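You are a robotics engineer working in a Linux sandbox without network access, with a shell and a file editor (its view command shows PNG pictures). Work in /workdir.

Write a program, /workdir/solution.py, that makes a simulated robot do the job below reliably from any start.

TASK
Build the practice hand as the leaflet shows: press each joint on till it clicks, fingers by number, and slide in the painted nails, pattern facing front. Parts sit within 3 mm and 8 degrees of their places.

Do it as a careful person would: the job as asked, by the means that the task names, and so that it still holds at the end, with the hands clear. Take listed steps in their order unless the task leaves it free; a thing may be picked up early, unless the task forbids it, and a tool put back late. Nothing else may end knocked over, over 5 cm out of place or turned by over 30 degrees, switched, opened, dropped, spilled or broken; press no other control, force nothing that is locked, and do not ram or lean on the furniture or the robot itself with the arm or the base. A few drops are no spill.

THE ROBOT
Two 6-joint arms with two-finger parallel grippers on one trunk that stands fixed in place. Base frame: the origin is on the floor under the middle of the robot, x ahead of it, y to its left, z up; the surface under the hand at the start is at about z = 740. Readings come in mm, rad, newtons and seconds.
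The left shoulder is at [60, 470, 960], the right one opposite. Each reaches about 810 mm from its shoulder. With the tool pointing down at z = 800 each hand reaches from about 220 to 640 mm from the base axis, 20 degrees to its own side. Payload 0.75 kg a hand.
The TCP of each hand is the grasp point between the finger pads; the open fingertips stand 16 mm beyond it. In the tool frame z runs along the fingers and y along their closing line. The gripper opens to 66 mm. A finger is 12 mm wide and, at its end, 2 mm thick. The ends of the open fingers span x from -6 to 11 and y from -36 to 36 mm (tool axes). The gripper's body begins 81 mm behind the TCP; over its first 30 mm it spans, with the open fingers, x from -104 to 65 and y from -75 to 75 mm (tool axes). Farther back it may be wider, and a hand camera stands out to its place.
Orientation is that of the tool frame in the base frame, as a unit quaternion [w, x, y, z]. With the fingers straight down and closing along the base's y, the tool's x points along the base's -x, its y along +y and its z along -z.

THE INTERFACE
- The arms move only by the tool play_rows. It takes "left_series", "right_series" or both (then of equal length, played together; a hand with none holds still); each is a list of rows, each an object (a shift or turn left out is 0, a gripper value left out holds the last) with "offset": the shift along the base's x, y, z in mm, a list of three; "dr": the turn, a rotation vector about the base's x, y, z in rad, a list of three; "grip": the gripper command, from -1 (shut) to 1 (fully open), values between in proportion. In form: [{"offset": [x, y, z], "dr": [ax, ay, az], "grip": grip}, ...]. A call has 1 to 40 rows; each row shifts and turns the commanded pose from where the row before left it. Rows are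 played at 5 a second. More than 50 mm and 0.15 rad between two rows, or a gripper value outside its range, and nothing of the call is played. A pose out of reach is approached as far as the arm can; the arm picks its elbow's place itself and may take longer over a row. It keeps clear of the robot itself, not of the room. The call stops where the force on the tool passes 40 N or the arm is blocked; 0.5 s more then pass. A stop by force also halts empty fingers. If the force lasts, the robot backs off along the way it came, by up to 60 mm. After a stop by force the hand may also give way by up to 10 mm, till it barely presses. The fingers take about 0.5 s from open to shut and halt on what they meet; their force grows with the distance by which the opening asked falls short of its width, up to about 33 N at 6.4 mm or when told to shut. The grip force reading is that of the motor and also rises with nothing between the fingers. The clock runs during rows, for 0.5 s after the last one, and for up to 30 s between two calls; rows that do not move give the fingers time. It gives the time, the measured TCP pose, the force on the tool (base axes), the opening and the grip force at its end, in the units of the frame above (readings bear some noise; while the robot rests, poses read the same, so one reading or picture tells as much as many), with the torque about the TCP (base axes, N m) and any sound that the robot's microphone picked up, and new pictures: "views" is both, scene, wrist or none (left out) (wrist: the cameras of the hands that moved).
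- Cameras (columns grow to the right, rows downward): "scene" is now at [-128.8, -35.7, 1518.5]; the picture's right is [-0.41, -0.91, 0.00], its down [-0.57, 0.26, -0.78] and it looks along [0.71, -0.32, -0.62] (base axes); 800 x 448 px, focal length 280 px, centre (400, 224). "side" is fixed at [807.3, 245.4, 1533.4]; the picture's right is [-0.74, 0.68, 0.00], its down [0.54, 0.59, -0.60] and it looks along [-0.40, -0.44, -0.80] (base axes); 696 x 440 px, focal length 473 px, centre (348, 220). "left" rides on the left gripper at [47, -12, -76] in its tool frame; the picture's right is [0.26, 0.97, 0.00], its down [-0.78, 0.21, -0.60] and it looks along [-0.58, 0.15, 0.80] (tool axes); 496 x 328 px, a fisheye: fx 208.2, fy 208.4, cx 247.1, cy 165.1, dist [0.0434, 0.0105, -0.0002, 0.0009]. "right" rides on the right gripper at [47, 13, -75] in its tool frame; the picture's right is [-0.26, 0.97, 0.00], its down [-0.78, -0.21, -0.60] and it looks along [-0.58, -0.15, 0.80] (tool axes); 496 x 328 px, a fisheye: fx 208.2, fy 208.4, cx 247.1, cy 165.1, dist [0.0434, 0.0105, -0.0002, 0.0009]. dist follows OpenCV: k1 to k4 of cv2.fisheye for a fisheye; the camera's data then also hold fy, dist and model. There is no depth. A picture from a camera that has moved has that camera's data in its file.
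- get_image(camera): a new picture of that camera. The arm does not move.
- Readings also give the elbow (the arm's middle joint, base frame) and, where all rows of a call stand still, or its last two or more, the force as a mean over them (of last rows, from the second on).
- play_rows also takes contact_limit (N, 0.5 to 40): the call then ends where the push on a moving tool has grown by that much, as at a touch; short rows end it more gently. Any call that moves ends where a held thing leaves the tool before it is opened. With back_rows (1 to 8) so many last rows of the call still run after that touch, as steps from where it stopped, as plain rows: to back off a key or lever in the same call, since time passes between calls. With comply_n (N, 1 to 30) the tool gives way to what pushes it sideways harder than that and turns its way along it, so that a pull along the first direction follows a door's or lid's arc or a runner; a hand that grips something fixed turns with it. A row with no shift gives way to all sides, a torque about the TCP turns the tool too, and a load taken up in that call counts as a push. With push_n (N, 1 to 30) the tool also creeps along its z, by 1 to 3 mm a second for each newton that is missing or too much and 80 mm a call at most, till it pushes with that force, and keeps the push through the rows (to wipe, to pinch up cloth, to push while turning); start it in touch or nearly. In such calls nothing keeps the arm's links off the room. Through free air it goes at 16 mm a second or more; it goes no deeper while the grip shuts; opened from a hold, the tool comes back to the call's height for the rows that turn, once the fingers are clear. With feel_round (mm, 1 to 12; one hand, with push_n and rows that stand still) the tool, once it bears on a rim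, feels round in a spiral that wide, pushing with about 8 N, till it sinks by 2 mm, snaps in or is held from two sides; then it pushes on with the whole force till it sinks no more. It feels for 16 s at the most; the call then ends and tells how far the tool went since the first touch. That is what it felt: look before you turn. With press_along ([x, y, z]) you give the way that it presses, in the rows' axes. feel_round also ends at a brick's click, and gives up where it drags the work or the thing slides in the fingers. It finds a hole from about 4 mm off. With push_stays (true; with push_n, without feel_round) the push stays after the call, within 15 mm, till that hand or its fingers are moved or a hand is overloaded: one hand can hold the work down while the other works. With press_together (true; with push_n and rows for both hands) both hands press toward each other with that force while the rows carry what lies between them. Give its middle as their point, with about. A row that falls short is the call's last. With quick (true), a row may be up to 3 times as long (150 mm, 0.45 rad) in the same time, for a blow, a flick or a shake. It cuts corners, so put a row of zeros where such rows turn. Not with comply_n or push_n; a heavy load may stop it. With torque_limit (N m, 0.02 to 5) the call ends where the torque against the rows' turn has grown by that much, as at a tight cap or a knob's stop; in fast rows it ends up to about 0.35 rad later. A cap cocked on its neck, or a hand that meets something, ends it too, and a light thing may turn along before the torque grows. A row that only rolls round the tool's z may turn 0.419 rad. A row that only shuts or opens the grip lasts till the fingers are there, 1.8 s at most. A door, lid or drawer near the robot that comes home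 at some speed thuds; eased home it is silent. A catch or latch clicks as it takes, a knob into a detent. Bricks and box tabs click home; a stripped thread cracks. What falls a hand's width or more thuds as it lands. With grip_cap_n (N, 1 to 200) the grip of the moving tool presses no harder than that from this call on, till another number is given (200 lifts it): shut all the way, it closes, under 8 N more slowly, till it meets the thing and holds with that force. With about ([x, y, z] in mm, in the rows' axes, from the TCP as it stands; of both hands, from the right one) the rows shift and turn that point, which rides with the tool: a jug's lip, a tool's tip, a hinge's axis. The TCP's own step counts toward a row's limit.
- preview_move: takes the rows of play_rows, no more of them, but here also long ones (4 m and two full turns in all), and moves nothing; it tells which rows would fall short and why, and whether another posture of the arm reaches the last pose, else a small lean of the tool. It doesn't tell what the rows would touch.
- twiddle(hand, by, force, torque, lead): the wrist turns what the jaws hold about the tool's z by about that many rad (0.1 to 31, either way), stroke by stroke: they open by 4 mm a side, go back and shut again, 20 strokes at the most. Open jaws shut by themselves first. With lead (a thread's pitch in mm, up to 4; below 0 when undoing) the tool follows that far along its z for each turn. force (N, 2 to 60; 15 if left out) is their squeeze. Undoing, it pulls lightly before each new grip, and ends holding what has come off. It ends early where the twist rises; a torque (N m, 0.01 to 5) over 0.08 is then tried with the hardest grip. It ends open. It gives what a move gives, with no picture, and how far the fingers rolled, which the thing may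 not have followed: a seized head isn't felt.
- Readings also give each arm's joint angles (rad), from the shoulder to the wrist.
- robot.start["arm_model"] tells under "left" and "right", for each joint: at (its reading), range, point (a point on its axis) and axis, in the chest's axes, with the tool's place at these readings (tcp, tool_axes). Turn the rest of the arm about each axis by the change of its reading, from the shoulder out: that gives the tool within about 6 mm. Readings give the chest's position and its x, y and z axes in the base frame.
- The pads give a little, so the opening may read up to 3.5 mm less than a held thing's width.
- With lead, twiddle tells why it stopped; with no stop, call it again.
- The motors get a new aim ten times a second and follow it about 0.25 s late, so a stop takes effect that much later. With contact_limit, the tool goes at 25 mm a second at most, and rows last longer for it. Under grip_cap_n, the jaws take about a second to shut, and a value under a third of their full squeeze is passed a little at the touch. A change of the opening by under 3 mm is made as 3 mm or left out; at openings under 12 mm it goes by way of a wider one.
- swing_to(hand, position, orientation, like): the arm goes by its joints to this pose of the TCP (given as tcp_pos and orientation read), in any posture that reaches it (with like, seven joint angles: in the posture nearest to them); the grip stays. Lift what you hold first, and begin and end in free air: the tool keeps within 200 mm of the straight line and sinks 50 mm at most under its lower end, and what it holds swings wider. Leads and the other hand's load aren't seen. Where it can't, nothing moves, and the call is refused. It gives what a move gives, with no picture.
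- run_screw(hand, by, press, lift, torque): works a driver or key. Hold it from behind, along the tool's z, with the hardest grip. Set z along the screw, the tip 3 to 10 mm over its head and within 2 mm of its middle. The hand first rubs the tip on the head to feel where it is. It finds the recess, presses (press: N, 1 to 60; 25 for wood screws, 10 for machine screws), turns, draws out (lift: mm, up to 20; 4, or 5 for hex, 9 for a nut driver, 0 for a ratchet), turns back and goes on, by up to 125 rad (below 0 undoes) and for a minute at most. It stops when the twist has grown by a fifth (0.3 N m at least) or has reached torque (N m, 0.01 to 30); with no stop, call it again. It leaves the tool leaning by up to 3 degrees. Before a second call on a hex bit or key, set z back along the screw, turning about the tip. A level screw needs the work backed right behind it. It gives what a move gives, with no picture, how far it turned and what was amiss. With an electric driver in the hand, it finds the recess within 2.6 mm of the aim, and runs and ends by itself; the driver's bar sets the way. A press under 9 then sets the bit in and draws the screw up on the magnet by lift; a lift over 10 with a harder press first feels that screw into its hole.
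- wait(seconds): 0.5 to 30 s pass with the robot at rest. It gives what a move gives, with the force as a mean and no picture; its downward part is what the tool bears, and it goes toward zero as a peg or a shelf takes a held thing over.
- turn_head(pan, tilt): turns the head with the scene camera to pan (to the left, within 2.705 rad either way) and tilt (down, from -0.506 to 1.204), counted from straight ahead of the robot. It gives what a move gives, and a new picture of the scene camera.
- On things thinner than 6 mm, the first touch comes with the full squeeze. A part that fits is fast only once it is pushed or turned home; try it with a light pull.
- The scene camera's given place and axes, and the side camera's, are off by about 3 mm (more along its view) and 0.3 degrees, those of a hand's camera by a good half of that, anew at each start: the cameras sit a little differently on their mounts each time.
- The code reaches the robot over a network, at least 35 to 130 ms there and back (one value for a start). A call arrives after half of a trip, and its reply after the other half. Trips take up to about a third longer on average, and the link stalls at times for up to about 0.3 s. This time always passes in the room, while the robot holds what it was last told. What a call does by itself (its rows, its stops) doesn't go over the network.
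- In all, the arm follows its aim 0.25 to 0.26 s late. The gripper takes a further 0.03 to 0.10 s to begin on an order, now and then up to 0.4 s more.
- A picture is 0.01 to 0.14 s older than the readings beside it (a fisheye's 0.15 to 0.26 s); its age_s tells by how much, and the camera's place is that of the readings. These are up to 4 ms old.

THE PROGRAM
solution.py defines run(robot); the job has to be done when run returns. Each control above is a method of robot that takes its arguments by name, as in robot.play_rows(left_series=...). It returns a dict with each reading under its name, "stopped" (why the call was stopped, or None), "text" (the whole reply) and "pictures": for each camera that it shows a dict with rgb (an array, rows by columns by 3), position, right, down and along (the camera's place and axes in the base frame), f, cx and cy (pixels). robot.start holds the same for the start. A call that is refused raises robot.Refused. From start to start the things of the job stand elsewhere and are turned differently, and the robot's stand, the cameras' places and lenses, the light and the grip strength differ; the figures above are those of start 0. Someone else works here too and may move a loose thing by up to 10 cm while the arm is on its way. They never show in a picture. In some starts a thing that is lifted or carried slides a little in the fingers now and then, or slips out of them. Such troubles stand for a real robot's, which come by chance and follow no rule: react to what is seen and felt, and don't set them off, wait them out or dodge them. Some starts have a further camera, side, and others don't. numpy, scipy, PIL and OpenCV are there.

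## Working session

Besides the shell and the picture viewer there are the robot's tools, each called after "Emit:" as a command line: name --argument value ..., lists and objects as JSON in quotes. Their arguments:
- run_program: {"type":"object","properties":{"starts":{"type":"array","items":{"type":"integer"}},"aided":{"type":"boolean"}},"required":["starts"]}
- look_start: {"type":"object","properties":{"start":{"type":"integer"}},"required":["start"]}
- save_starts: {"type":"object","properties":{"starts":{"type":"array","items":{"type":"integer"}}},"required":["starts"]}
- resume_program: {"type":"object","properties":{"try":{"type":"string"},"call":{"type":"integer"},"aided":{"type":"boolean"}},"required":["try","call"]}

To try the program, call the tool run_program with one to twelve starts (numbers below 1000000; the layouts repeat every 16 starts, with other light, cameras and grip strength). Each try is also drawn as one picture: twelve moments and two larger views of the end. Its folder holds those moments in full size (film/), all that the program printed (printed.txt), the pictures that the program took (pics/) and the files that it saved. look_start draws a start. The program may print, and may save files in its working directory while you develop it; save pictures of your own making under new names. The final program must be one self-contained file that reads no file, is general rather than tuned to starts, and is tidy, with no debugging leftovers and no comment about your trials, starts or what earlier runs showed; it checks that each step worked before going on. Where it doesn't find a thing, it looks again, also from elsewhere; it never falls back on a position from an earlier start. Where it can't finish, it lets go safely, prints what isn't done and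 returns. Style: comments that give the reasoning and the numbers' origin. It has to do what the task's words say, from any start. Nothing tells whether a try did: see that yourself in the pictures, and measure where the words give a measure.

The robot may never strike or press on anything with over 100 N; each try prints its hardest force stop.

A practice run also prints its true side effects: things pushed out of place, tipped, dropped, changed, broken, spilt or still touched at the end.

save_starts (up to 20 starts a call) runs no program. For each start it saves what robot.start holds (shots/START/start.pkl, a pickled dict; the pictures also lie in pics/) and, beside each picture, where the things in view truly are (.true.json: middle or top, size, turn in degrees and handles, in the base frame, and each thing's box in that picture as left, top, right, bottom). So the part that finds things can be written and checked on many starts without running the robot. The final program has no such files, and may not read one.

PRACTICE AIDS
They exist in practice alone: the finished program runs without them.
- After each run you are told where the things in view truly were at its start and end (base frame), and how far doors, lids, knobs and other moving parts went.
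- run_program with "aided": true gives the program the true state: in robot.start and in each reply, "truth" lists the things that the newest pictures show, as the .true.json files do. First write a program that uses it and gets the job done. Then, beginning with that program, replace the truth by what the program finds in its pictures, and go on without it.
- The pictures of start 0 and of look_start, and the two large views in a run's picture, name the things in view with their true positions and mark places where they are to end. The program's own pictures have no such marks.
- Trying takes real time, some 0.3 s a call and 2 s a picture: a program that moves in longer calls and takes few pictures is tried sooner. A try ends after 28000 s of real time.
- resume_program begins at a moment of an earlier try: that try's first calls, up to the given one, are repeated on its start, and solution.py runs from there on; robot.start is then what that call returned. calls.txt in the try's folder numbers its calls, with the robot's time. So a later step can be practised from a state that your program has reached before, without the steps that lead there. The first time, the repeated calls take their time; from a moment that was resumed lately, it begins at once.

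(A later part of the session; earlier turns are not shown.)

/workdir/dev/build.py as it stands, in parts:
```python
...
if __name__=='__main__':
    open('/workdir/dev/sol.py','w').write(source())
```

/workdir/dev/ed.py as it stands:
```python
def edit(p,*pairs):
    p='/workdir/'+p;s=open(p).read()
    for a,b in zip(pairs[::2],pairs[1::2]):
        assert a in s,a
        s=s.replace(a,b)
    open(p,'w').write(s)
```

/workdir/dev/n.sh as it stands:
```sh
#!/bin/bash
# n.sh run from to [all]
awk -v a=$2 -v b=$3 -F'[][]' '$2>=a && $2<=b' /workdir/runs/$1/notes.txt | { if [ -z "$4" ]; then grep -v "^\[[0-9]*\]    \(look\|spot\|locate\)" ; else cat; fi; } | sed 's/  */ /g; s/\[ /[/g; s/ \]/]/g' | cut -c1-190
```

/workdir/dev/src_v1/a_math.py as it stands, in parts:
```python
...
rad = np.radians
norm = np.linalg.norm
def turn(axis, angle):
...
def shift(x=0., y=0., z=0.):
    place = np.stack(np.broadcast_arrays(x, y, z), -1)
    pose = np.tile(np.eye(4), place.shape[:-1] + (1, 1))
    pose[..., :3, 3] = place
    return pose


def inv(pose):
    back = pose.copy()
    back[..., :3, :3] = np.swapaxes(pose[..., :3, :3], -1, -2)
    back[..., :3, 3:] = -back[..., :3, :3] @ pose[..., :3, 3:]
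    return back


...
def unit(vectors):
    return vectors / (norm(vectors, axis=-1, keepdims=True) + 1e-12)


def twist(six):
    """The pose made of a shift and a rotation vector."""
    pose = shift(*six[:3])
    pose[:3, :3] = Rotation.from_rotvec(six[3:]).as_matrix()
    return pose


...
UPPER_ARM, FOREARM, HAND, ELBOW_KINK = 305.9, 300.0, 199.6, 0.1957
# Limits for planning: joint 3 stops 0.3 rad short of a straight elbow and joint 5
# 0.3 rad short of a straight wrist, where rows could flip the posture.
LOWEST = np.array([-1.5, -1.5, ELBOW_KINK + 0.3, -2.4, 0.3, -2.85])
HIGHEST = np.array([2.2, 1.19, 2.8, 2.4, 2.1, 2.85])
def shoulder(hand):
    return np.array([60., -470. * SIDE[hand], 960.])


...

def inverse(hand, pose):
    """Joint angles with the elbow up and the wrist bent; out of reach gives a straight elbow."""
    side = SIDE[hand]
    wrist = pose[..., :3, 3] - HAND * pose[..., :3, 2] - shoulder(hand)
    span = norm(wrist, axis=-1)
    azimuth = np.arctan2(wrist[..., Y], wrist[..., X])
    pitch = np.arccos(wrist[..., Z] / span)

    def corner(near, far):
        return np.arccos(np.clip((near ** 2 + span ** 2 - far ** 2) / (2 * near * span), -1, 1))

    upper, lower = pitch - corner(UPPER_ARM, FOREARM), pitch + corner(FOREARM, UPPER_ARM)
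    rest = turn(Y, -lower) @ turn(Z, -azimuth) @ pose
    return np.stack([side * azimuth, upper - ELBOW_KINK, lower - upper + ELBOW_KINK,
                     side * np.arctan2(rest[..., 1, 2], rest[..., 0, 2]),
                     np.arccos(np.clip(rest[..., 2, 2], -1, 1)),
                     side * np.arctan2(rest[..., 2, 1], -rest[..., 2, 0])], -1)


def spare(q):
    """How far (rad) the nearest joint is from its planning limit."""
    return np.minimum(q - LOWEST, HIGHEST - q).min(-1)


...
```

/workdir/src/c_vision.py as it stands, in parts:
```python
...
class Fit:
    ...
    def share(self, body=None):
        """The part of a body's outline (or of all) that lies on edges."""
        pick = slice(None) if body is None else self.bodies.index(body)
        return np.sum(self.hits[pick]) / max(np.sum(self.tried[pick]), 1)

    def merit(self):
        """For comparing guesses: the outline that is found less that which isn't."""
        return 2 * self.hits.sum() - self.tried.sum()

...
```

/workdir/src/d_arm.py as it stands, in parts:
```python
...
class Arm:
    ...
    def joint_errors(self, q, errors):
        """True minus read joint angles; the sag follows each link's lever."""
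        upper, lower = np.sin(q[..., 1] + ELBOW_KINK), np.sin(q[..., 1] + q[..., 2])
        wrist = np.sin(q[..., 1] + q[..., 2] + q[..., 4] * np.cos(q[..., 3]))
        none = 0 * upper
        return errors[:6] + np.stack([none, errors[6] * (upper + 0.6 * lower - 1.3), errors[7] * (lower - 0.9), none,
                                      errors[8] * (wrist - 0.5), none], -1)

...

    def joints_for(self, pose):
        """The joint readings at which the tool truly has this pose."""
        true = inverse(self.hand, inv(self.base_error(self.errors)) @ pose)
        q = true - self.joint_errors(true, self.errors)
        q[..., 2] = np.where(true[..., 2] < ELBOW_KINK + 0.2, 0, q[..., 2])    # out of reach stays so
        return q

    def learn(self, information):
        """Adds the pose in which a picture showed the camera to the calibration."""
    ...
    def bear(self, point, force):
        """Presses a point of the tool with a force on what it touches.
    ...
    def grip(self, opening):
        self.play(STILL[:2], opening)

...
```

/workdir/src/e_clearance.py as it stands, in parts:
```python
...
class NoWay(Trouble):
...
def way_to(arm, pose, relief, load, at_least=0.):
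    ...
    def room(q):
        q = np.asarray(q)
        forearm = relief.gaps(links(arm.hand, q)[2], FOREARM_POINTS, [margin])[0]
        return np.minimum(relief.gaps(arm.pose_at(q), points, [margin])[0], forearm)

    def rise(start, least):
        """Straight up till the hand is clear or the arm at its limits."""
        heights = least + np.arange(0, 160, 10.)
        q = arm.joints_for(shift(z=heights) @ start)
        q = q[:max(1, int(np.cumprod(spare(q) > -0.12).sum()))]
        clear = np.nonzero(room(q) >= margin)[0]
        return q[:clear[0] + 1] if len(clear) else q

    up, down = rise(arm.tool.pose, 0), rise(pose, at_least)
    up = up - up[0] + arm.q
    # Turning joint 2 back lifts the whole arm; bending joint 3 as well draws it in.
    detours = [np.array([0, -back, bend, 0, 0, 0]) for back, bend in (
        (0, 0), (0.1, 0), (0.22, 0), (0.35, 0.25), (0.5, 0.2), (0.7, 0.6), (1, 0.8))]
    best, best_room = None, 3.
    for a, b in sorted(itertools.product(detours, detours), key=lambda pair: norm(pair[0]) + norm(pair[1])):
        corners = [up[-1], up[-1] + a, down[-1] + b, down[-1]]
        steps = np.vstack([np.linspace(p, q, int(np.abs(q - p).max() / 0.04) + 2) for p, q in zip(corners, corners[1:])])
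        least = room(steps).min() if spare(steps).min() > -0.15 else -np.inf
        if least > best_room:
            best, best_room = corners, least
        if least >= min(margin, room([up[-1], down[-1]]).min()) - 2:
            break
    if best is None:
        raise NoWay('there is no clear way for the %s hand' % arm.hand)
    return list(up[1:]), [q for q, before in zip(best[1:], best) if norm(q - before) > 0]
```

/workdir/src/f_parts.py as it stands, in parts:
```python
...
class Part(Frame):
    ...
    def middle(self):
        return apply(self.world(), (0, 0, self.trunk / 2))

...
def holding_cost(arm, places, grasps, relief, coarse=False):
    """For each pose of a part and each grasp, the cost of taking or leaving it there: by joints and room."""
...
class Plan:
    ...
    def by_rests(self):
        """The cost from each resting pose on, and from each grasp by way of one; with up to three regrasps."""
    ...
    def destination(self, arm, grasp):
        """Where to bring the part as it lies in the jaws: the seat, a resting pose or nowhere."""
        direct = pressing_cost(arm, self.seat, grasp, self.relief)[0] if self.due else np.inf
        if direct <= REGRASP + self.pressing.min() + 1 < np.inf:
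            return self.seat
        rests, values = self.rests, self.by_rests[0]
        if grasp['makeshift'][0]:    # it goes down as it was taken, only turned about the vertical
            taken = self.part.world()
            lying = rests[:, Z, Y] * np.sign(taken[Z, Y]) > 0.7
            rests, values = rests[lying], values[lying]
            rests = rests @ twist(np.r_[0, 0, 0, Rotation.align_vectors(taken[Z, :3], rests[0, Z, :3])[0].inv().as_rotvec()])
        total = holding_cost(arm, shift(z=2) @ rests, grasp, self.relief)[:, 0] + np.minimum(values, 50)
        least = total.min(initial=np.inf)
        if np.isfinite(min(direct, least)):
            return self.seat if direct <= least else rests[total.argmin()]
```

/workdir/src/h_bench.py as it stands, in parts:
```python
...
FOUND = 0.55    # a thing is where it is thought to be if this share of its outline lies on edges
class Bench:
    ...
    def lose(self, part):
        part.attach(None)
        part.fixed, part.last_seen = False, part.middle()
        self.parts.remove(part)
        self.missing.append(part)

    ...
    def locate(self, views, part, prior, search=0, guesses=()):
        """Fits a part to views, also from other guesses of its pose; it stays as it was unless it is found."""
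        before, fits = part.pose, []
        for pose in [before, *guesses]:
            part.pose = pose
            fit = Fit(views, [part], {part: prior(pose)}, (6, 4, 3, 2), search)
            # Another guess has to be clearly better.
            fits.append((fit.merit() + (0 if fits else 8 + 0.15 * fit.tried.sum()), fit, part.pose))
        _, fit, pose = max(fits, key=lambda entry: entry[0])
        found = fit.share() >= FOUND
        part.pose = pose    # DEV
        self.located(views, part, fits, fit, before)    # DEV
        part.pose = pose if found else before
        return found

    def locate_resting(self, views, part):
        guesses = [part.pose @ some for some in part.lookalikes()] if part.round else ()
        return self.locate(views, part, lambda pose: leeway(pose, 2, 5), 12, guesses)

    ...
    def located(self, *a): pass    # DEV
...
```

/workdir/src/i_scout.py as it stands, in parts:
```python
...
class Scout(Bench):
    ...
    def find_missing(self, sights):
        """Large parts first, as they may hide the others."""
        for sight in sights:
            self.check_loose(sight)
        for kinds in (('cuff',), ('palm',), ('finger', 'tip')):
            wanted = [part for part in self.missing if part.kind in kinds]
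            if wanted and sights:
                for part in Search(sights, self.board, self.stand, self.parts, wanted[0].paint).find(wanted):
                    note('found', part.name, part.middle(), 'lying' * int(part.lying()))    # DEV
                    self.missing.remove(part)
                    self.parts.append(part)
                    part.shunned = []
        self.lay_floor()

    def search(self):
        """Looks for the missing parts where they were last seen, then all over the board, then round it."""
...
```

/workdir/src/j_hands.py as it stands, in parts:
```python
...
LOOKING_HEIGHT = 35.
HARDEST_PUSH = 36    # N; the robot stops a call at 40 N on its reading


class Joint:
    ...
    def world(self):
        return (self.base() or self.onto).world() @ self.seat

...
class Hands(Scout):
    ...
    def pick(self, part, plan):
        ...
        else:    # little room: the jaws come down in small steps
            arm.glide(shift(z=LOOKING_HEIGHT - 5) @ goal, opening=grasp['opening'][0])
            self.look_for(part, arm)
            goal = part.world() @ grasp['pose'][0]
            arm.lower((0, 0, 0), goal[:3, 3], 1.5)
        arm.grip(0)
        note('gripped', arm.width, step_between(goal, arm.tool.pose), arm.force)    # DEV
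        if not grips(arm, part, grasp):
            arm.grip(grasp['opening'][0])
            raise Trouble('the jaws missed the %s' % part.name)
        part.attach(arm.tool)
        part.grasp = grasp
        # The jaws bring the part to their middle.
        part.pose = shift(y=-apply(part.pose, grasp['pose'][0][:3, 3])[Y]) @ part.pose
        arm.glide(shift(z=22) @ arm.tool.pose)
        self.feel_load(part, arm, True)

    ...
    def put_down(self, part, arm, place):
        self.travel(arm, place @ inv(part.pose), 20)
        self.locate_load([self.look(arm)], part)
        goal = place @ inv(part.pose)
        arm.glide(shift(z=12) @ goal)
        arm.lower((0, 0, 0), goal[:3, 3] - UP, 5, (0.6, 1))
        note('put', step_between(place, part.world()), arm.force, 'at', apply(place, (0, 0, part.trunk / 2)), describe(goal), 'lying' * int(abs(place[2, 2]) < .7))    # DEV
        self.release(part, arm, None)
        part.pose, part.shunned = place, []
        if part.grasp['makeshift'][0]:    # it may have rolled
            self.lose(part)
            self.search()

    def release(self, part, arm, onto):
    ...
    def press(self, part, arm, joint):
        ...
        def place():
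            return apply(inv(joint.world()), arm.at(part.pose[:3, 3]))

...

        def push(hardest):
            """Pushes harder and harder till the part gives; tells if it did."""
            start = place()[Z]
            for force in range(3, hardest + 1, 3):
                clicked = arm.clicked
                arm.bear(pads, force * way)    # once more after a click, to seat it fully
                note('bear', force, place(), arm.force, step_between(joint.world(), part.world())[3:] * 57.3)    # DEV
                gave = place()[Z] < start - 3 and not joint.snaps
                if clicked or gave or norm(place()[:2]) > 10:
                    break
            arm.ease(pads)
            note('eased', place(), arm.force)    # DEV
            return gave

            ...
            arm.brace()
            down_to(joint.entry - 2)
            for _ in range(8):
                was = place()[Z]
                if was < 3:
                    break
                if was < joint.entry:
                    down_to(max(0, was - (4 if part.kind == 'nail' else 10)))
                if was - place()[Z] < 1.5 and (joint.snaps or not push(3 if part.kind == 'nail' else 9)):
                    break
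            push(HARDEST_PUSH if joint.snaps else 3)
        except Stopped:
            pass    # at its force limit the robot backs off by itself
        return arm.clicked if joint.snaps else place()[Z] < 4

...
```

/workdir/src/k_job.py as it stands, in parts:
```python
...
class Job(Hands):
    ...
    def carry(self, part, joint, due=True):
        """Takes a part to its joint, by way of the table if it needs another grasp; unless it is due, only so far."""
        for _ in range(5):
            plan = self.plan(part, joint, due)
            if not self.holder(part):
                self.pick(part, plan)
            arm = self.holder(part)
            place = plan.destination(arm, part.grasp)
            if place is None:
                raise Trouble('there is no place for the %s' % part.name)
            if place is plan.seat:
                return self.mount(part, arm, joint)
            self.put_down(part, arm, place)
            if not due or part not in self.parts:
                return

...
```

View /workdir/v/a.png

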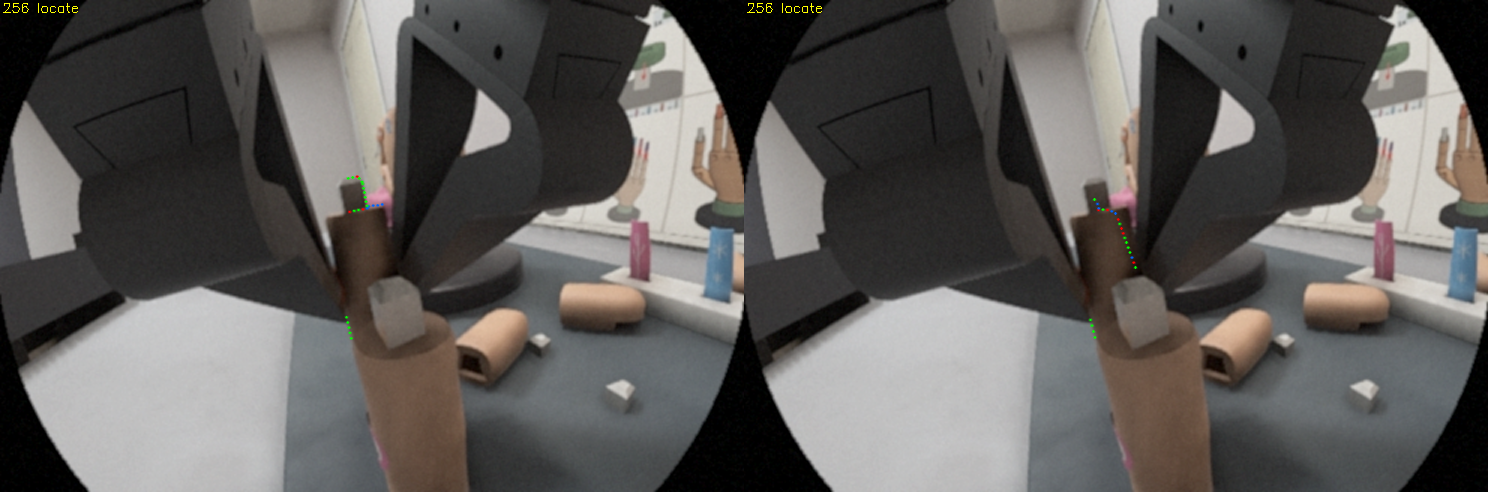

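```bash
cd /workdir && cat > /tmp/e.py <<'EOF'
import sys;sys.path.insert(0,'/workdir/dev')
from ed import edit
edit('src/a_math.py','''# Limits for planning: joint 3 stops 0.3 rad short of a straight elbow and joint 5
# 0.3 rad short of a straight wrist, where rows could flip the posture.
LOWEST = np.array([-1.5, -1.5, ELBOW_KINK + 0.3,''','''# Limits for planning: joint 3 stops 0.5 rad short of a straight elbow, as the aim lies up to 20 mm
# beyond the tool, and joint 5 0.3 rad short of a straight wrist, where rows could flip the posture.
LOWEST = np.array([-1.5, -1.5, ELBOW_KINK + 0.5,''')
edit('src/e_clearance.py',"cumprod(spare(q) > -0.12)","cumprod(spare(q) > -0.08)",
 "least = room(steps).min() if spare(steps).min() > -0.15 else -np.inf","least = room(steps).min() if spare(steps).min() >= min(-0.12, spare(up[-1]), spare(down[-1])) else -np.inf")
edit('src/f_parts.py','''        rests, values = self.rests, self.by_rests[0]
        if grasp['makeshift'][0]:    # it goes down as it was taken, only turned about the vertical
            taken = self.part.world()
            lying = rests[:, Z, Y] * np.sign(taken[Z, Y]) > 0.7
            rests, values = rests[lying], values[lying]
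            rests = rests @ twist(np.r_[0, 0, 0, Rotation.align_vectors(taken[Z, :3], rests[0, Z, :3])[0].inv().as_rotvec()])
        total = holding_cost(arm, shift(z=2) @ rests, grasp, self.relief)[:, 0] + np.minimum(values, 50)
        least = total.min(initial=np.inf)
''','''        rests, values = self.rests, np.minimum(self.by_rests[0], 50)
        total = holding_cost(arm, shift(z=2) @ rests, grasp, self.relief)[:, 0] + values
        if self.part.round and not np.isfinite(total).any():    # as a last resort it is laid down rolled to one side
            lying, rolls = np.abs(rests[:, Z, Z]) < 0.7, turn(Z, rad(np.arange(15, 180, 15)))
            rests, values = (rests[lying, None] @ rolls).reshape(-1, 4, 4), np.repeat(values[lying], len(rolls))
            total = holding_cost(arm, shift(z=2) @ rests, grasp, self.relief)[:, 0] + values + 5 - 2 * np.abs(rests[:, Z, Y])
        least = total.min(initial=np.inf)
''')
edit('src/h_bench.py','''            fits.append((fit.merit() + (0 if fits else 8 + 0.15 * fit.tried.sum()), fit, part.pose))
        _, fit, pose = max(fits, key=lambda entry: entry[0])
        found = fit.share() >= FOUND
        part.pose = pose    # DEV
        self.located(views, part, fits, fit, before)    # DEV
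        part.pose = pose if found else before
        return found
''','''            fits.append((fit.merit() + (0 if fits else 8 + 0.15 * fit.tried.sum()), fit, part.pose))
            hidden = fits[0][1].tried.sum() < 25    # too little of it is in view to doubt it
            if hidden:
                break
        _, fit, pose = max(fits, key=lambda entry: entry[0])
        found = fit.share() >= FOUND
        part.pose = pose    # DEV
        self.located(views, part, fits, fit, before)    # DEV
        part.pose = pose if found else before
        return found or hidden
''')
edit('src/i_scout.py','''                    part.shunned = []
''','''                    if part.last_seen is not None and norm(part.middle() - part.last_seen) > 15:
                        part.shunned = []
''')
edit('src/j_hands.py','''        part.pose, part.shunned = place, []
        if part.grasp['makeshift'][0]:    # it may have rolled
            self.lose(part)
            self.search()
''','''        part.pose, part.shunned = place, []
''','''            arm.grip(grasp['opening'][0])
            raise''','''            arm.grip(grasp['opening'][0])
            if part.kind != 'nail':
                self.lose(part)
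            raise''',
'''HARDEST_PUSH = 36    # N; the robot stops a call at 40 N on its reading
''','''PUSHES = (6, 12, 18, 24, 29, 33, 37, 41, 48)    # N; the robot itself stops where its reading passes 40 N
''','''        def push(hardest):
            """Pushes harder and harder till the part gives; tells if it did."""
            start = place()[Z]
            for force in range(3, hardest + 1, 3):
                clicked = arm.clicked
                arm.bear(pads, force * way)    # once more after a click, to seat it fully
''','''        def push(forces):
            """Pushes harder and harder till the part gives; tells if it did."""
            start = place()[Z]
            for force in forces:
                arm.bear(pads, force * way)
''',"if clicked or gave or","if arm.clicked or gave or","push(3 if part.kind == 'nail' else 9)","push((3,) if part.kind == 'nail' else (3, 6, 9))","push(HARDEST_PUSH if joint.snaps else 3)","push(PUSHES if joint.snaps else (3,))")
edit('src/k_job.py',"if not due or part not in self.parts:","if not due:")
EOF
python /tmp/e.py && python dev/build.py && (timeout 560 python dev/t30.py 0 5 6 2 > /tmp/d1.txt & timeout 560 python dev/t30.py 4 7 9 14 > /tmp/d2.txt; wait; cat /tmp/d1.txt /tmp/d2.txt | cut -c1-220)
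```

```text
== start 0 17
   | finger 1@467,-430 5.5 r az-134 t1 | finger 1@390,-60 3.0 l az-90 t38H | finger 1@390,40 0.5 l az14 t45 > az-75 t45 5s
   | tip@524,-183 5.2 r az69 t29H | tip@345,-60 2.7 r az135 t45 | tip@390,-60 0.2 r az-29 t37 > az60 t37 5s
   | tip@662,-341 6.3 r az18 t19 | tip@345,-60 2.8 r az-44 t30H | tip@345,40 0.5 r az0 t30 > az75 t30 6s
   | tip@525,-238 6.6 r az33 t0* | tip@390,-60 3.0 r az90 t45 | tip@390,-60 0.6 r az0 t45 > az90 t45 5s
The hand is built.
   calls 493 rows 3956 spare -0.05 35s
== start 5 17
   | finger 1@404,-308 5.1 r az172 t1 | finger 1@390,-60 2.6 l az-90 t38H | finger 1@390,40 0.1 l az14 t37 > az-75 t37 5s
   | tip@513,-377 7.0 r az-58 t0* | tip@390,-60 3.0 r az90 t45 | tip@390,-60 0.5 r az-15 t45 > az75 t45 6s
   | tip@510,-371 5.6 r az149 t15H | tip@390,-60 3.1 r az90 t45 | tip@390,-60 0.6 r az-15 t37 > az75 t37 5s
   | tip@633,-222 11.5 r az39 t16Hs* | tip@345,-60 3.5 r az90 t53 | tip@345,-160 0.9 r az134 t52 > az89 t52 5s
The hand is built.
   calls 494 rows 3996 spare -0.07 34s
== start 6 17
   | tip@510,-371 5.1 r az149 t15H | tip@390,-60 2.6 r az90 t45 | tip@345,40 0.1 l az-135 t37 > az-60 t37 5s
   | tip@458,-47 5.0 r az6 t14H | tip@390,-60 2.5 l az-90 t38H | tip@345,-60 0.0 r az149 t30 > az75 t30 5s
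   | tip@518,-130 5.5 r az89 t29H | tip@345,-60 3.0 r az135 t45 | tip@390,-60 0.5 r az-15 t45 > az75 t45 5s
   | tip@636,-271 7.0 r az-21 t20* | tip@390,-60 3.1 r az90 t45 | tip@390,-60 0.6 r az-15 t37 > az75 t37 6s
tip 3: no grasp reaches the tip
tip 3: no grasp reaches the tip
tip 3: no grasp reaches the tip
tip 3: no grasp reaches the tip
tip 3: no grasp reaches the tip
tip 3: no grasp reaches the tip
tip 3: no grasp reaches the tip
tip 3: no grasp reaches the tip
GIVE UP the tip 3 could not be put on
Not done: tip 3, nail 1, nail 5, nail 2, nail 4, nail 3
   calls 380 rows 3077 spare 0.01 52s
== start 2 17
   | finger 1@408,-296 5.1 r az150 t1 | finger 1@390,-60 2.6 l az-90 t38H | finger 1@390,40 0.1 l az14 t37 > az-75 t37 5s
   | tip@695,-210 7.2 r az6 t40* | tip@390,-60 3.1 l az-90 t38H | tip@345,-60 0.6 r az149 t37 > az75 t37 5s
   | tip@589,36 7.7 l az-68 t50* | tip@345,40 3.9 l az-135 t53 | tip@345,40 1.0 r az120 t52 > az89 t52 5s
The hand is built.
   calls 467 rows 3842 spare -0.07 31s
== start 4 17
   | tip@510,-371 5.5 r az149 t15H | tip@390,-60 3.0 r az90 t45 | tip@390,-60 0.5 r az-15 t45 > az75 t45 5s
   | tip@573,-209 6.5 r az-40 t10H* | tip@390,-60 3.1 r az90 t45 | tip@390,-60 0.6 r az-15 t37 > az75 t37 6s
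   | tip@677,-247 7.3 r az13 t30* | tip@345,-60 3.5 r az90 t53 | tip@345,-160 0.9 r az134 t52 > az89 t52 5s
The hand is built.
   calls 464 rows 3809 spare -0.07 35s
== start 7 17
   | tip@575,-326 5.8 r az50 t16H | tip@390,-60 3.0 r az90 t45 | tip@390,-60 0.5 r az-15 t45 > az74 t45 5s
   | tip@712,-325 7.4 r az-9 t30H* | tip@390,-60 3.1 r az0 t45 | tip@390,-60 0.6 r az-15 t37 > az75 t37 5s
   | tip@637,-193 8.7 r az44 t20* | tip@390,-160 3.5 r az-45 t53 | tip@345,-160 0.9 r az134 t52 > az89 t52 5s
The hand is built.
   calls 480 rows 3921 spare -0.07 31s
== start 9 17
   | tip@559,-176 5.1 r az99 t29 | tip@345,-60 2.5 r az135 t45 | tip@390,-60 0.0 r az-15 t30 > az75 t30 6s
   | tip@510,-371 7.4 r az-76 t0* | tip@390,-60 3.0 r az-14 t38H | tip@390,-60 0.5 r az-15 t45 > az74 t45 6s
   | tip@503,-387 5.6 r az164 t15H | tip@390,-60 3.1 r az90 t45 | tip@390,-60 0.6 r az-15 t37 > az75 t37 5s
   | tip@582,41 7.5 l az-61 t50* | tip@345,-60 3.5 r az90 t53 | tip@345,-160 0.9 r az134 t52 > az89 t52 5s
The hand is built.
   calls 491 rows 4001 spare -0.07 36s
== start 14 17
   | finger 1@389,-260 5.1 r az-168 t16H | finger 1@345,-60 2.6 r az90 t53 | finger 1@345,-60 0.1 l az-105 t37 > az-74 t37 6s
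   | finger 2@487,-141 5.4 r az108 t29H | finger 2@345,-60 2.6 r az135 t45 | finger 2@345,-60 0.3 r az-30 t37 > az45 t37 9s
   | tip@510,-371 5.1 r az149 t15H | tip@390,-60 2.6 r az90 t45 | tip@345,40 0.1 l az-135 t37 > az-60 t37 5s
   | tip@576,-200 7.0 r az0 t10H* | tip@390,-60 2.5 r az90 t45 | tip@390,-60 0.0 r az-15 t30 > az75 t30 6s
   | tip@541,-135 8.2 r az50 t30H* | tip@390,-60 3.0 r az-14 t38H | tip@390,-60 0.5 r az-15 t45 > az75 t45 6s
   | tip@579,-130 7.3 r az50 t30* | tip@390,-60 3.1 r az120 t45 | tip@390,-60 0.6 r az-15 t37 > az75 t37 5s
   | tip@667,-162 8.9 r az26 t30* | tip@345,40 3.6 l az-105 t53 | tip@345,40 1.0 r az120 t52 > az90 t52 5s
The hand is built.
   calls 561 rows 4600 spare -0.07 53s
```

```bash
cd /workdir && cat > /tmp/e.py <<'EOF'
import sys;sys.path.insert(0,'/workdir/dev')
from ed import edit
edit('src/a_math.py','''# Limits for planning: joint 3 stops 0.5 rad short of a straight elbow, as the aim lies up to 20 mm
# beyond the tool, and joint 5 0.3 rad short of a straight wrist, where rows could flip the posture.
LOWEST = np.array([-1.5, -1.5, ELBOW_KINK + 0.5,''','''# Limits for planning: joint 3 stops 0.3 rad short of a straight elbow and joint 5
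# 0.3 rad short of a straight wrist, where rows could flip the posture.
LOWEST = np.array([-1.5, -1.5, ELBOW_KINK + 0.3,''')
edit('src/e_clearance.py',"cumprod(spare(q) > -0.08)","cumprod(passable(q) > 0)",
 "least = room(steps).min() if spare(steps).min() >= min(-0.12, spare(up[-1]), spare(down[-1])) else -np.inf","least = room(steps).min() if passable(steps).min() >= min(0, passable(up[-1]), passable(down[-1])) else -np.inf",
 '''    def rise(start, least):''','''    def passable(q):
        """On the way the joints may go a little beyond their limits, but for the elbow: the aim leads by up to 20 mm."""
        return np.minimum(spare(q) + 0.12, q[..., 2] - LOWEST[2] - 0.08)

    def rise(start, least):''')
EOF
python /tmp/e.py && python dev/build.py && (timeout 560 python dev/t30.py 0 5 6 2 1 3 8 10 > /tmp/d1.txt & timeout 560 python dev/t30.py 4 7 9 14 11 12 13 15 > /tmp/d2.txt; wait; cat /tmp/d1.txt /tmp/d2.txt | grep -v '^   |' | cut -c1-220)
```

```text
== start 0 17
tip 5: there is no clear way for the right hand
tip 5: there is no clear way for the right hand
tip 5: there is no clear way for the right hand
tip 5: there is no clear way for the right hand
tip 5: there is no clear way for the right hand
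tip 5: there is no clear way for the right hand
tip 5: there is no clear way for the right hand
tip 5: there is no clear way for the right hand
GIVE UP the tip 5 could not be put on
== start 4 17
The hand is built.
   calls 452 rows 3688 spare 0.01 34s
== start 7 17
The hand is built.
   calls 466 rows 3827 spare 0.01 33s
== start 9 17
The hand is built.
   calls 480 rows 3955 spare 0.01 38s
== start 14 17
The hand is built.
   calls 545 rows 4467 spare 0.01 57s
== start 11 17
The hand is built.
   calls 507 rows 4172 spare 0.01 44s
== start 12 17
The hand is built.
   calls 485 rows 3971 spare 0.01 40s
== start 13 17
The hand is built.
   calls 453 rows 3631 spare 0.01 33s
== start 15 17
The hand is built.
   calls 495 rows 4013 spare 0.01 39sTraceback (most recent call last):
  File "/workdir/dev/t30.py", line 55, in <module>
    for a in sys.argv[1:]: dry(abs(int(a)),a[0]=='+')
                           ~~~^^^^^^^^^^^^^^^^^^^^^^^
  File "/workdir/dev/t30.py", line 53, in dry
    w.checkpoint(0);w.finish();print('   calls',r.n,'rows',r.rows,'spare %.2f'%r.minspare,'%.0fs'%(time.time()-t))
                    ~~~~~~~~^^
  File "/workdir/dev/sol.py", line 2120, in finish
    self.park(arm)
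    ~~~~~~~~~^^^^^
  File "/workdir/dev/sol.py", line 1677, in park
    self.go(arm, arm.pose_at(PARKED))
    ~~~~~~~^^^^^^^^^^^^^^^^^^^^^^^^^^
  File "/workdir/dev/sol.py", line 1668, in go
    up, across = way_to(arm, pose, self.relief([held], self.other(arm)), load, at_least)
                 ~~~~~~^^^^^^^^^^^^^^^^^^^^^^^^^^^^^^^^^^^^^^^^^^^^^^^^^^^^^^^^^^^^^^^^^
  File "/workdir/dev/sol.py", line 1010, in way_to
    raise NoWay('there is no clear way for the %s hand' % arm.hand)
sol.NoWay: there is no clear way for the right hand
```

```bash
cd /workdir && cat > /tmp/e.py <<'EOF'
import sys;sys.path.insert(0,'/workdir/dev')
from ed import edit
edit('src/a_math.py','''def inverse(hand, pose):
    """Joint angles with the elbow up and the wrist bent; out of reach gives a straight elbow."""''','''def inverse(hand, pose, longest=UPPER_ARM + FOREARM):
    """Joint angles with the elbow up and the wrist bent; the wrist stops short at longest from the shoulder."""''',
'''    span = norm(wrist, axis=-1)
    azimuth = np.arctan2(wrist[..., Y], wrist[..., X])
    pitch = np.arccos(wrist[..., Z] / span)
''','''    span = np.minimum(norm(wrist, axis=-1), longest)
    azimuth = np.arctan2(wrist[..., Y], wrist[..., X])
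    pitch = np.arccos(unit(wrist)[..., Z])
''')
edit('src/d_arm.py','''    def joints_for(self, pose):''','''    def joints_for(self, pose, *longest):''','''@ pose)
        q = true - self.joint_errors(true, self.errors)
        q[..., 2] = np.where(true[..., 2] < ELBOW_KINK + 0.2, 0, q[..., 2])    # out of reach stays so
        return q
''','''@ pose, *longest)
        return true - self.joint_errors(true, self.errors)
''')
edit('src/e_clearance.py','''    def passable(q):
        """On the way the joints may go a little beyond their limits, but for the elbow: the aim leads by up to 20 mm."""
        return np.minimum(spare(q) + 0.12, q[..., 2] - LOWEST[2] - 0.08)

    def rise(start, least):
        """Straight up till the hand is clear or the arm at its limits."""
        heights = least + np.arange(0, 160, 10.)
        q = arm.joints_for(shift(z=heights) @ start)
        q = q[:max(1, int(np.cumprod(passable(q) > 0).sum()))]
''','''    def limited(q):
        return np.clip(q, LOWEST - 0.12, HIGHEST + 0.12)

    def rise(start, least):
        """Up till the hand is clear, and as straight as the joints allow; the elbow stays 0.4 rad from straight."""
        q = arm.joints_for(shift(z=least + np.arange(0, 200, 10.)) @ start, 594)
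        q = limited(q[:max(1, int(np.cumprod(spare(q) > -0.3).sum()))])
''','''[up[-1], up[-1] + a, down[-1] + b, down[-1]]''','''[up[-1], limited(up[-1] + a), limited(down[-1] + b), down[-1]]''',
'''room(steps).min() if passable(steps).min() >= min(0, passable(up[-1]), passable(down[-1])) else -np.inf''','room(steps).min()')
EOF
python /tmp/e.py && python dev/build.py && (timeout 570 python dev/t30.py 0 5 6 2 1 3 8 10 > /tmp/d1.txt & timeout 570 python dev/t30.py 4 7 9 14 11 12 13 15 > /tmp/d2.txt; wait; cat /tmp/d1.txt /tmp/d2.txt | grep -v '^   |' | cut -c1-220 | paste -sd' ' | sed 's/== /\n/g')
```

```text
start 0 17 The hand is built.    calls 491 rows 3872 spare 0.01 37s 
start 5 17 The hand is built.    calls 480 rows 3900 spare 0.01 37s 
start 6 17 The hand is built.    calls 494 rows 4052 spare 0.01 40s 
start 2 17 The hand is built.    calls 450 rows 3687 spare 0.01 34s 
start 1 17 The hand is built.    calls 494 rows 4020 spare -0.00 41s 
start 3 17 The hand is built.    calls 492 rows 4064 spare 0.01 42s 
start 8 17 The hand is built.    calls 494 rows 3996 spare 0.01 46s 
start 10 17 The hand is built.    calls 509 rows 4179 spare -0.05 47s 
start 4 17 The hand is built.    calls 452 rows 3689 spare 0.01 35s 
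start 7 17 The hand is built.    calls 466 rows 3826 spare 0.01 33s 
start 9 17 The hand is built.    calls 480 rows 3954 spare 0.01 36s 
start 14 17 The hand is built.    calls 545 rows 4467 spare 0.01 58s 
start 11 17 The hand is built.    calls 507 rows 4171 spare 0.01 46s 
start 12 17 The hand is built.    calls 485 rows 3972 spare 0.01 40s 
start 13 17 The hand is built.    calls 453 rows 3630 spare 0.01 36s 
start 15 17 The hand is built.    calls 495 rows 4012 spare 0.01 41s
```

```bash
cd /workdir && cat solution.py
```

```text
import sys; sys.path.insert(0,'/workdir/dev')
from rig import go
def run(robot): go(robot,most=3)
```

Emit:
run_program --starts '[20,17]' --aided true

```text
start 20: the program ran to its end; ended at 977 s after 496 calls; force stops 2, the hardest at 40 N; side effects: ph base was pushed out of place; ph tip is still touched; picture: runs/039_start20/film.png
truly, at the start (base frame, mm): wrist cuff middle [499.0, 63.0, 759.0], turned 16.0 degrees; painted nail middle [605.0, -238.0, 769.0], turned -90.0 degrees; painted nail middle [605.0, -318.0, 769.0], turned -90.0 degrees; painted nail middle [605.0, -198.0, 769.0], turned -90.0 degrees; painted nail middle [605.0, -158.0, 769.0], turned -90.0 degrees; painted nail middle [605.0, -278.0, 769.0], turned -90.0 degrees; practice palm middle [588.0, 138.0, 795.0], turned -90.0 degrees; practice thumb middle [377.0, -273.0, 748.0], turned -173.0 degrees; practice fingertip middle [538.0, -158.0, 766.0], turned -90.0 degrees; practice finger middle [475.0, -158.0, 774.0], turned -90.0 degrees; practice fingertip middle [573.0, -209.0, 757.0], turned -146.0 degrees; practice finger middle [457.0, -321.0, 756.0], turned -19.0 degrees; practice fingertip middle [538.0, -238.0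, 766.0], turned -90.0 degrees; practice finger middle [475.0, -198.0, 776.0], turned -90.0 degrees; practice fingertip middle [678.0, -248.0, 749.0], turned 14.0 degrees; practice finger middle [475.0, -238.0, 770.0], turned -90.0 degrees
truly, at the end (base frame, mm): wrist cuff middle [534.0, -6.0, 787.0], turned -87.0 degrees; painted nail middle [605.0, -239.0, 769.0], turned -90.0 degrees; painted nail middle [605.0, -319.0, 769.0], turned -90.0 degrees; painted nail middle [605.0, -199.0, 769.0], turned -90.0 degrees; painted nail middle [605.0, -159.0, 769.0], turned -90.0 degrees; painted nail middle [605.0, -279.0, 769.0], turned -90.0 degrees; practice palm middle [532.0, -3.0, 848.0], turned -86.0 degrees; practice thumb middle [529.0, 47.0, 884.0], turned -87.0 degrees; practice fingertip middle [538.0, -159.0, 766.0], turned -90.0 degrees; practice finger middle [530.0, 4.0, 916.0], turned -83.0 degrees; practice fingertip middle [572.0, -210.0, 757.0], turned -146.0 degrees; practice finger middle [532.0, -22.0, 914.0], turned -82.0 degrees; practice fingertip middle [528.0, 39.0, 916.0], turned -88.0 degrees; practice finger middle [534.0, -46.0, 906.0], turned -86.0 degrees; practice fingertip middle [678.0, -248.0, 749.0], turned 14.0 degrees; practice finger middle [536.0, -69.0, 894.0], turned -83.0 degrees
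finger 3: the right hand was stopped: out of reach
tip 1: the tip is not in the jaws as it was
tip 1: the tip is not in the jaws as it was
tip 1: the right hand was stopped: stopped in row 4 (right hand): the force on the tool passed its limit at 40 N (the readings are from after the stop); the commanded pose is now the measured one
stopped early
calls 496 real 1333 s cpu 74

start 17: the program ran to its end; ended at 1002 s after 524 calls; force stops 0; side effects: ph finger is still touched; picture: runs/039_start17/film.png
truly, at the start (base frame, mm): wrist cuff middle [487.0, 82.0, 759.0], turned 69.0 degrees; painted nail middle [605.0, -238.0, 769.0], turned -90.0 degrees; painted nail middle [605.0, -318.0, 769.0], turned -90.0 degrees; painted nail middle [605.0, -198.0, 769.0], turned -90.0 degrees; painted nail middle [605.0, -158.0, 769.0], turned -90.0 degrees; painted nail middle [605.0, -278.0, 769.0], turned -90.0 degrees; practice palm middle [588.0, 138.0, 795.0], turned -90.0 degrees; practice thumb middle [401.0, -277.0, 748.0], turned 45.0 degrees; practice fingertip middle [563.0, -163.0, 757.0], turned -52.0 degrees; practice finger middle [475.0, -158.0, 774.0], turned -90.0 degrees; practice fingertip middle [566.0, -203.0, 757.0], turned 164.0 degrees; practice finger middle [475.0, -318.0, 779.0], turned -90.0 degrees; practice fingertip middle [518.0, -160.0, 757.0], turned -142.0 degrees; practice finger middle [475.0, -198.0, 776.0], turned -90.0 degrees; practice fingertip middle [488.0, -409.0, 749.0], turned 53.0 degrees; practice finger middle [475.0, -238.0, 770.0], turned -90.0 degrees
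truly, at the end (base frame, mm): wrist cuff middle [542.0, -47.0, 777.0], turned -91.0 degrees; painted nail middle [604.0, -238.0, 769.0], turned -90.0 degrees; painted nail middle [605.0, -318.0, 769.0], turned -90.0 degrees; painted nail middle [604.0, -198.0, 769.0], turned -90.0 degrees; painted nail middle [604.0, -158.0, 769.0], turned -90.0 degrees; painted nail middle [605.0, -278.0, 769.0], turned -90.0 degrees; practice palm middle [542.0, -31.0, 835.0], turned -88.0 degrees; practice thumb middle [539.0, 26.0, 859.0], turned -91.0 degrees; practice fingertip middle [562.0, -163.0, 757.0], turned -52.0 degrees; practice finger middle [541.0, -9.0, 900.0], turned -86.0 degrees; practice fingertip middle [566.0, -203.0, 757.0], turned 164.0 degrees; practice finger middle [542.0, -34.0, 904.0], turned -84.0 degrees; practice fingertip middle [517.0, -160.0, 757.0], turned -141.0 degrees; practice finger middle [543.0, -60.0, 902.0], turned -86.0 degrees; practice fingertip middle [488.0, -409.0, 749.0], turned 53.0 degrees; practice finger middle [448.0, -165.0, 888.0], turned 54.0 degrees
finger 1: the finger 1 does not line up
finger 5: the finger 5 lies askew in the jaws
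finger 5: the finger 5 lies askew in the jaws
finger 5: the right hand was stopped: out of reach
stopped early
calls 524 real 1250 s cpu 54
```

```bash
cd /workdir; dev/n.sh 039_start20 0 500 | grep -v " to \| bear \| eased\|in hand\|watch\|found" | tail -75
```

```text
[146] replan 0.0 3.0 [-0.3 0.8 -1.9 -0.1 0. -0.6]
[146] finger 1 [384.4 -268.7 747.4] right 3.5 az-85 t44H [0. 5.3 30.3]
[148] replan 1.0 inf [0. -1.7 -1.6 -1.9 2. 1.6]
[148] finger 1 [384.7 -270.5 746.3] right 6.2 az111 t0 [0.7 13. 14.8] makeshift
[159] gripped 17.5 [-0.4 -0.3 -0.3 0.7 -1. 0.3] [2.2 2.4 6.2]
[166] put [0.2 -0.2 0.2 1.3 -0.6 0.1] [0.4 0.8 1.7] at [345. -60. 749.] az-159 t4 lying
[168] finger 1 [345. -60. 749.] right 2.5 az105 t53 [0. 9.4 20.7]
[184] gripped 17.5 [0.6 1.5 0.7 -0.8 0.5 -0.9] [-3.1 -2. 2.8]
[191] put [1. 0.1 -0.7 -0.1 0.1 -0.3] [-3.9 -3.3 2.5] at [345. 40. 753.9] az104 t38H
[193] finger 1 [345. 40. 753.9] left 0.0 az-135 t30 [0.5 0.3 20.1]
[201] gripped 17.3 [-0.2 0.6 -1.3 -0.8 -0.7 -0.] [0.4 -1.9 2.3]
[209] miss [0.8 0.2 3.2 -1.4 -1.6 -0.]
[212] miss [-0.4 0.3 -0.1 0.8 1.1 0.1]
[225] check [0.1 0.3 1. 1.4 2. 0.]
[231] TEXT ['heard: snap'] None
[232] on finger 1 [-0.3 -1.2 0.8 1.8 -1.3 0.1]
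[235] ===== finger 2 t=490
[235] finger 2 [481.8 -150.6 769.7] right 0.9 az89 t45 [1.1 -0. 28.]
[247] gripped 15.9 [0.6 1.4 1. 0.2 0.3 1.6] [-3.8 -2.2 2.]
[255] miss [-1.1 -1. -2. 0.2 -1. -0.5]
[262] check [0.3 0.3 0.9 -0. 0.7 -0.8]
[269] TEXT ['heard: snap'] None
[270] on finger 2 [0. -0.8 1. 0.7 0. 0.1]
[273] ===== finger 3 t=557
[273] finger 3 [465.3 -309.2 756.4] right 2.8 az71 t47H [0. 5.3 53.8]
[281] gripped 16.7 [2.1 1.7 1.2 0.2 0.2 0.6] [-1.5 -0.6 1.4]
[288] put [-0.2 1.5 1. 0.2 0.2 0.1] [-4.1 -3.9 3.] at [390. -60. 766.2] az105 t43
[290] finger 3 [390. -60. 766.2] right 0.0 az-45 t30 [-0.5 0.1 20.1]
[292] replan 0.0 0.0 [-0.4 1. 0.1 -0.2 -0. 46.1]
[292] finger 3 [389.4 -59.4 766.4] right 0.0 az0 t30 [-0.5 0.1 20.1]
[303] gripped 16.7 [0.6 0.2 -0. 0.1 0.1 0.3] [-3.7 -5.2 1.5]
[306] TEXT ['right hand out of reach, approached as far as the arm can: row 16 (row 16: the arm is stretched; short by 9.0 mm and 0.052 rad)'] None
[306] TROUBLE the right hand was stopped: out of reach
[308] ===== finger 3 t=641
[314] miss [3.1 -0.1 5. -0.2 -0. -0.6]
[317] miss [-0.7 0. -2.7 -0.3 0.1 -0.9]
[336] check [0.2 -0.2 1.1 0.2 0.2 -2.]
[342] TEXT ['heard: snap'] None
[343] on finger 3 [-0.3 0.2 0.2 0.4 0.4 1.9]
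[346] ===== finger 4 t=699
[346] finger 4 [481.6 -190.7 771.7] right 0.3 az89 t37 [0.2 -0. 28.1]
[354] gripped 15.9 [0.7 -0.5 0.2 0.4 -0.5 0.7] [-1.1 0.9 3.5]
[362] miss [0.9 1.3 -1.7 1.8 2.2 -1.1]
[365] miss [-0.7 1.1 2.5 0.8 0.8 -1.1]
[371] check [0.1 -0.2 0.4 0.2 0.9 -1.9]
[378] TEXT ['heard: snap'] None
[379] on finger 4 [0.1 -0.1 0.8 0.7 -0.1 1.6]
[382] ===== finger 5 t=763
[382] finger 5 [481.5 -230.8 765.3] right 0.0 az75 t30 [-0.5 0.1 20.1]
[390] gripped 16.7 [0.2 0. 0.7 -0.1 -0.4 0.8] [-3.3 0.1 0.6]
[398] miss [0.3 -0.7 -0.4 0.9 -0.6 0.4]
[405] check [0.2 -0.1 -0.7 0.1 0.8 0.4]
[412] TEXT ['heard: snap'] None
[413] on finger 5 [-0.3 0.1 0.9 0.9 0.2 -0.1]
[416] ===== tip 1 t=824
[416] tip [544.9 -230.9 765.8] right 2.9 az0 t60 [-0. -7.8 28.5]
[424] gripped 17.9 [-0.9 0.4 0.7 0.1 0.3 0.1] [-0.5 0.5 3.5]
[432] miss [-4.5 4.9 -4.7 -1.9 0.2 -0.1]
[433] TEXT ['heard: snap'] None
[435] miss [-0.3 -0.3 3.2 0.4 0.2 -0.3]
[454] check [-1. 0. -4.4 0.1 1.8 -6.2]
[462] check [-0.6 0.2 -1.9 1. 0.5 0.6]
[474] TEXT ['stopped in row 3 (right hand): the force on the tool passed its limit at 40 N (the readings are from after the stop); the commanded pose is now the measured one'] stopped in row
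[476] TROUBLE the tip is not in the jaws as it was
[478] ===== tip 1 t=926
[481] stand? [14. 0. 31. 2. 3. 7. 2. 7.] [25. 4. 106. 40. 37. 77. 31. 37.]
[484] stand? [85. 5. 4. 0. 1. 4. 0. 0.] [95. 25. 22. 0. 5. 36. 9. 1.]
[485] miss [4.7 -3.5 1.1 -1.5 3.1 0.1]
[487] stand? [86. 2. 4. 0. 7. 2. 7. 0.] [98. 25. 21. 4. 16. 37. 10. 0.]
[488] TROUBLE the tip is not in the jaws as it was
[490] ===== tip 1 t=960
[493] stand? [15. 0. 6. 4. 7. 5. 1. 24.] [27. 0. 82. 49. 73. 32. 30. 48.]
[494] TEXT ['stopped in row 4 (right hand): the force on the tool passed its limit at 40 N (the readings are from after the stop); the commanded pose is now the measured one'] stopped in row
[494] TROUBLE the right hand was stopped: stopped in row 4 (right hand): the force on the tool passed its limit at 40 N (the readings are from after the stop); the commanded pose is now the 
[496] ===== tip 1 t=975
```

View /workdir/runs/039_start20/film.png

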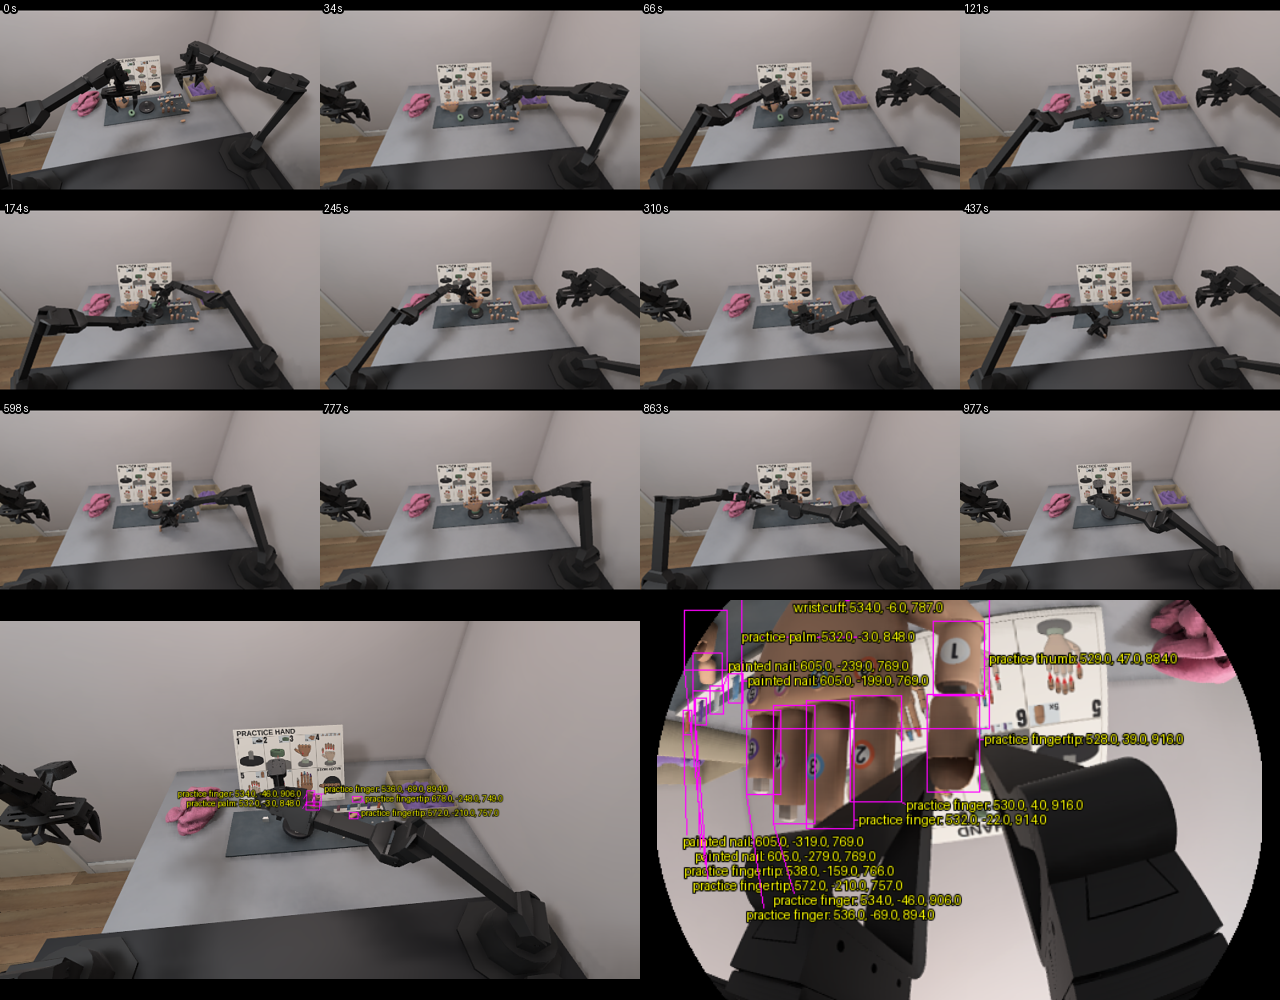

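```bash
cd /workdir && dev/n.sh 039_start20 424 436 all; python dev/off.py 039_start20 432 435 -t look -s 1.4 -c 2
```

```text
[424] gripped 17.9 [-0.9 0.4 0.7 0.1 0.3 0.1] [-0.5 0.5 3.5]
[426] look r board 105/159 stand 17/22 [0.3 -0. 0.3 0.1 0.3 0.1] stand [-1. -1.5 1.6]
[426] locate tip 49/63 [-0. -1.9 -0.1 -0.5 -0.5 0.1] [52, 21, 23, 17, 19, 24, 26, -1, 7, 25]
[426] in hand [1. 0.3 -0.3 0.3 0.1 -0.6]
[428] look r board 6/7 palm 56/83 finger3 37/49 finger2 54/72 finger1 39/52 finger4 25/30 finger5 26/37 [0.2 0.2 -1.1 -0. -0.2 -0.] stand [-0.7 -1.6 1.9]
[429] watch az-90 t72 220.0
[431] look l board 86/98 stand 20/25 palm 20/22 finger2 6/17 finger1 29/38 [-0.1 0.5 0.2 -0. -0.1 -0.1] stand [-0.8 -1.7 1.4]
[432] locate tip 62/84 [-0.2 0.5 0.1 -0.3 1.5 0.7] [60, 24, 1, 17, 0, 27, 25, 24, 22, 17]
[432] look r board 94/109 stand 20/25 palm 85/120 finger3 21/46 finger2 31/66 finger1 70/90 finger4 36/42 finger5 27/38 tip 63/83 [0. 0.3 -0.1 -0.1 -0.1 -0.] stand [-0.7 -1.6 1.6]
[432] miss [-4.5 4.9 -4.7 -1.9 0.2 -0.1]
[433] TEXT ['heard: snap'] None
[434] look l board 86/97 stand 21/24 palm 20/21 finger1 26/38 [0.1 0.2 -0. -0. 0. 0.1] stand [-1.3 -1.8 1.8]
[435] locate tip 51/78 [-0. 0.5 0. -0.2 -0.1 0.1]
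[435] look r board 96/111 stand 22/25 palm 81/115 finger3 23/35 finger2 40/62 finger1 76/104 finger4 21/25 finger5 27/39 tip 55/77 [0.5 0.2 -0.1 -0. 0.1 -0.] stand [-1.3 -1.8 2.]
[435] miss [-0.3 -0.3 3.2 0.4 0.2 -0.3]
```

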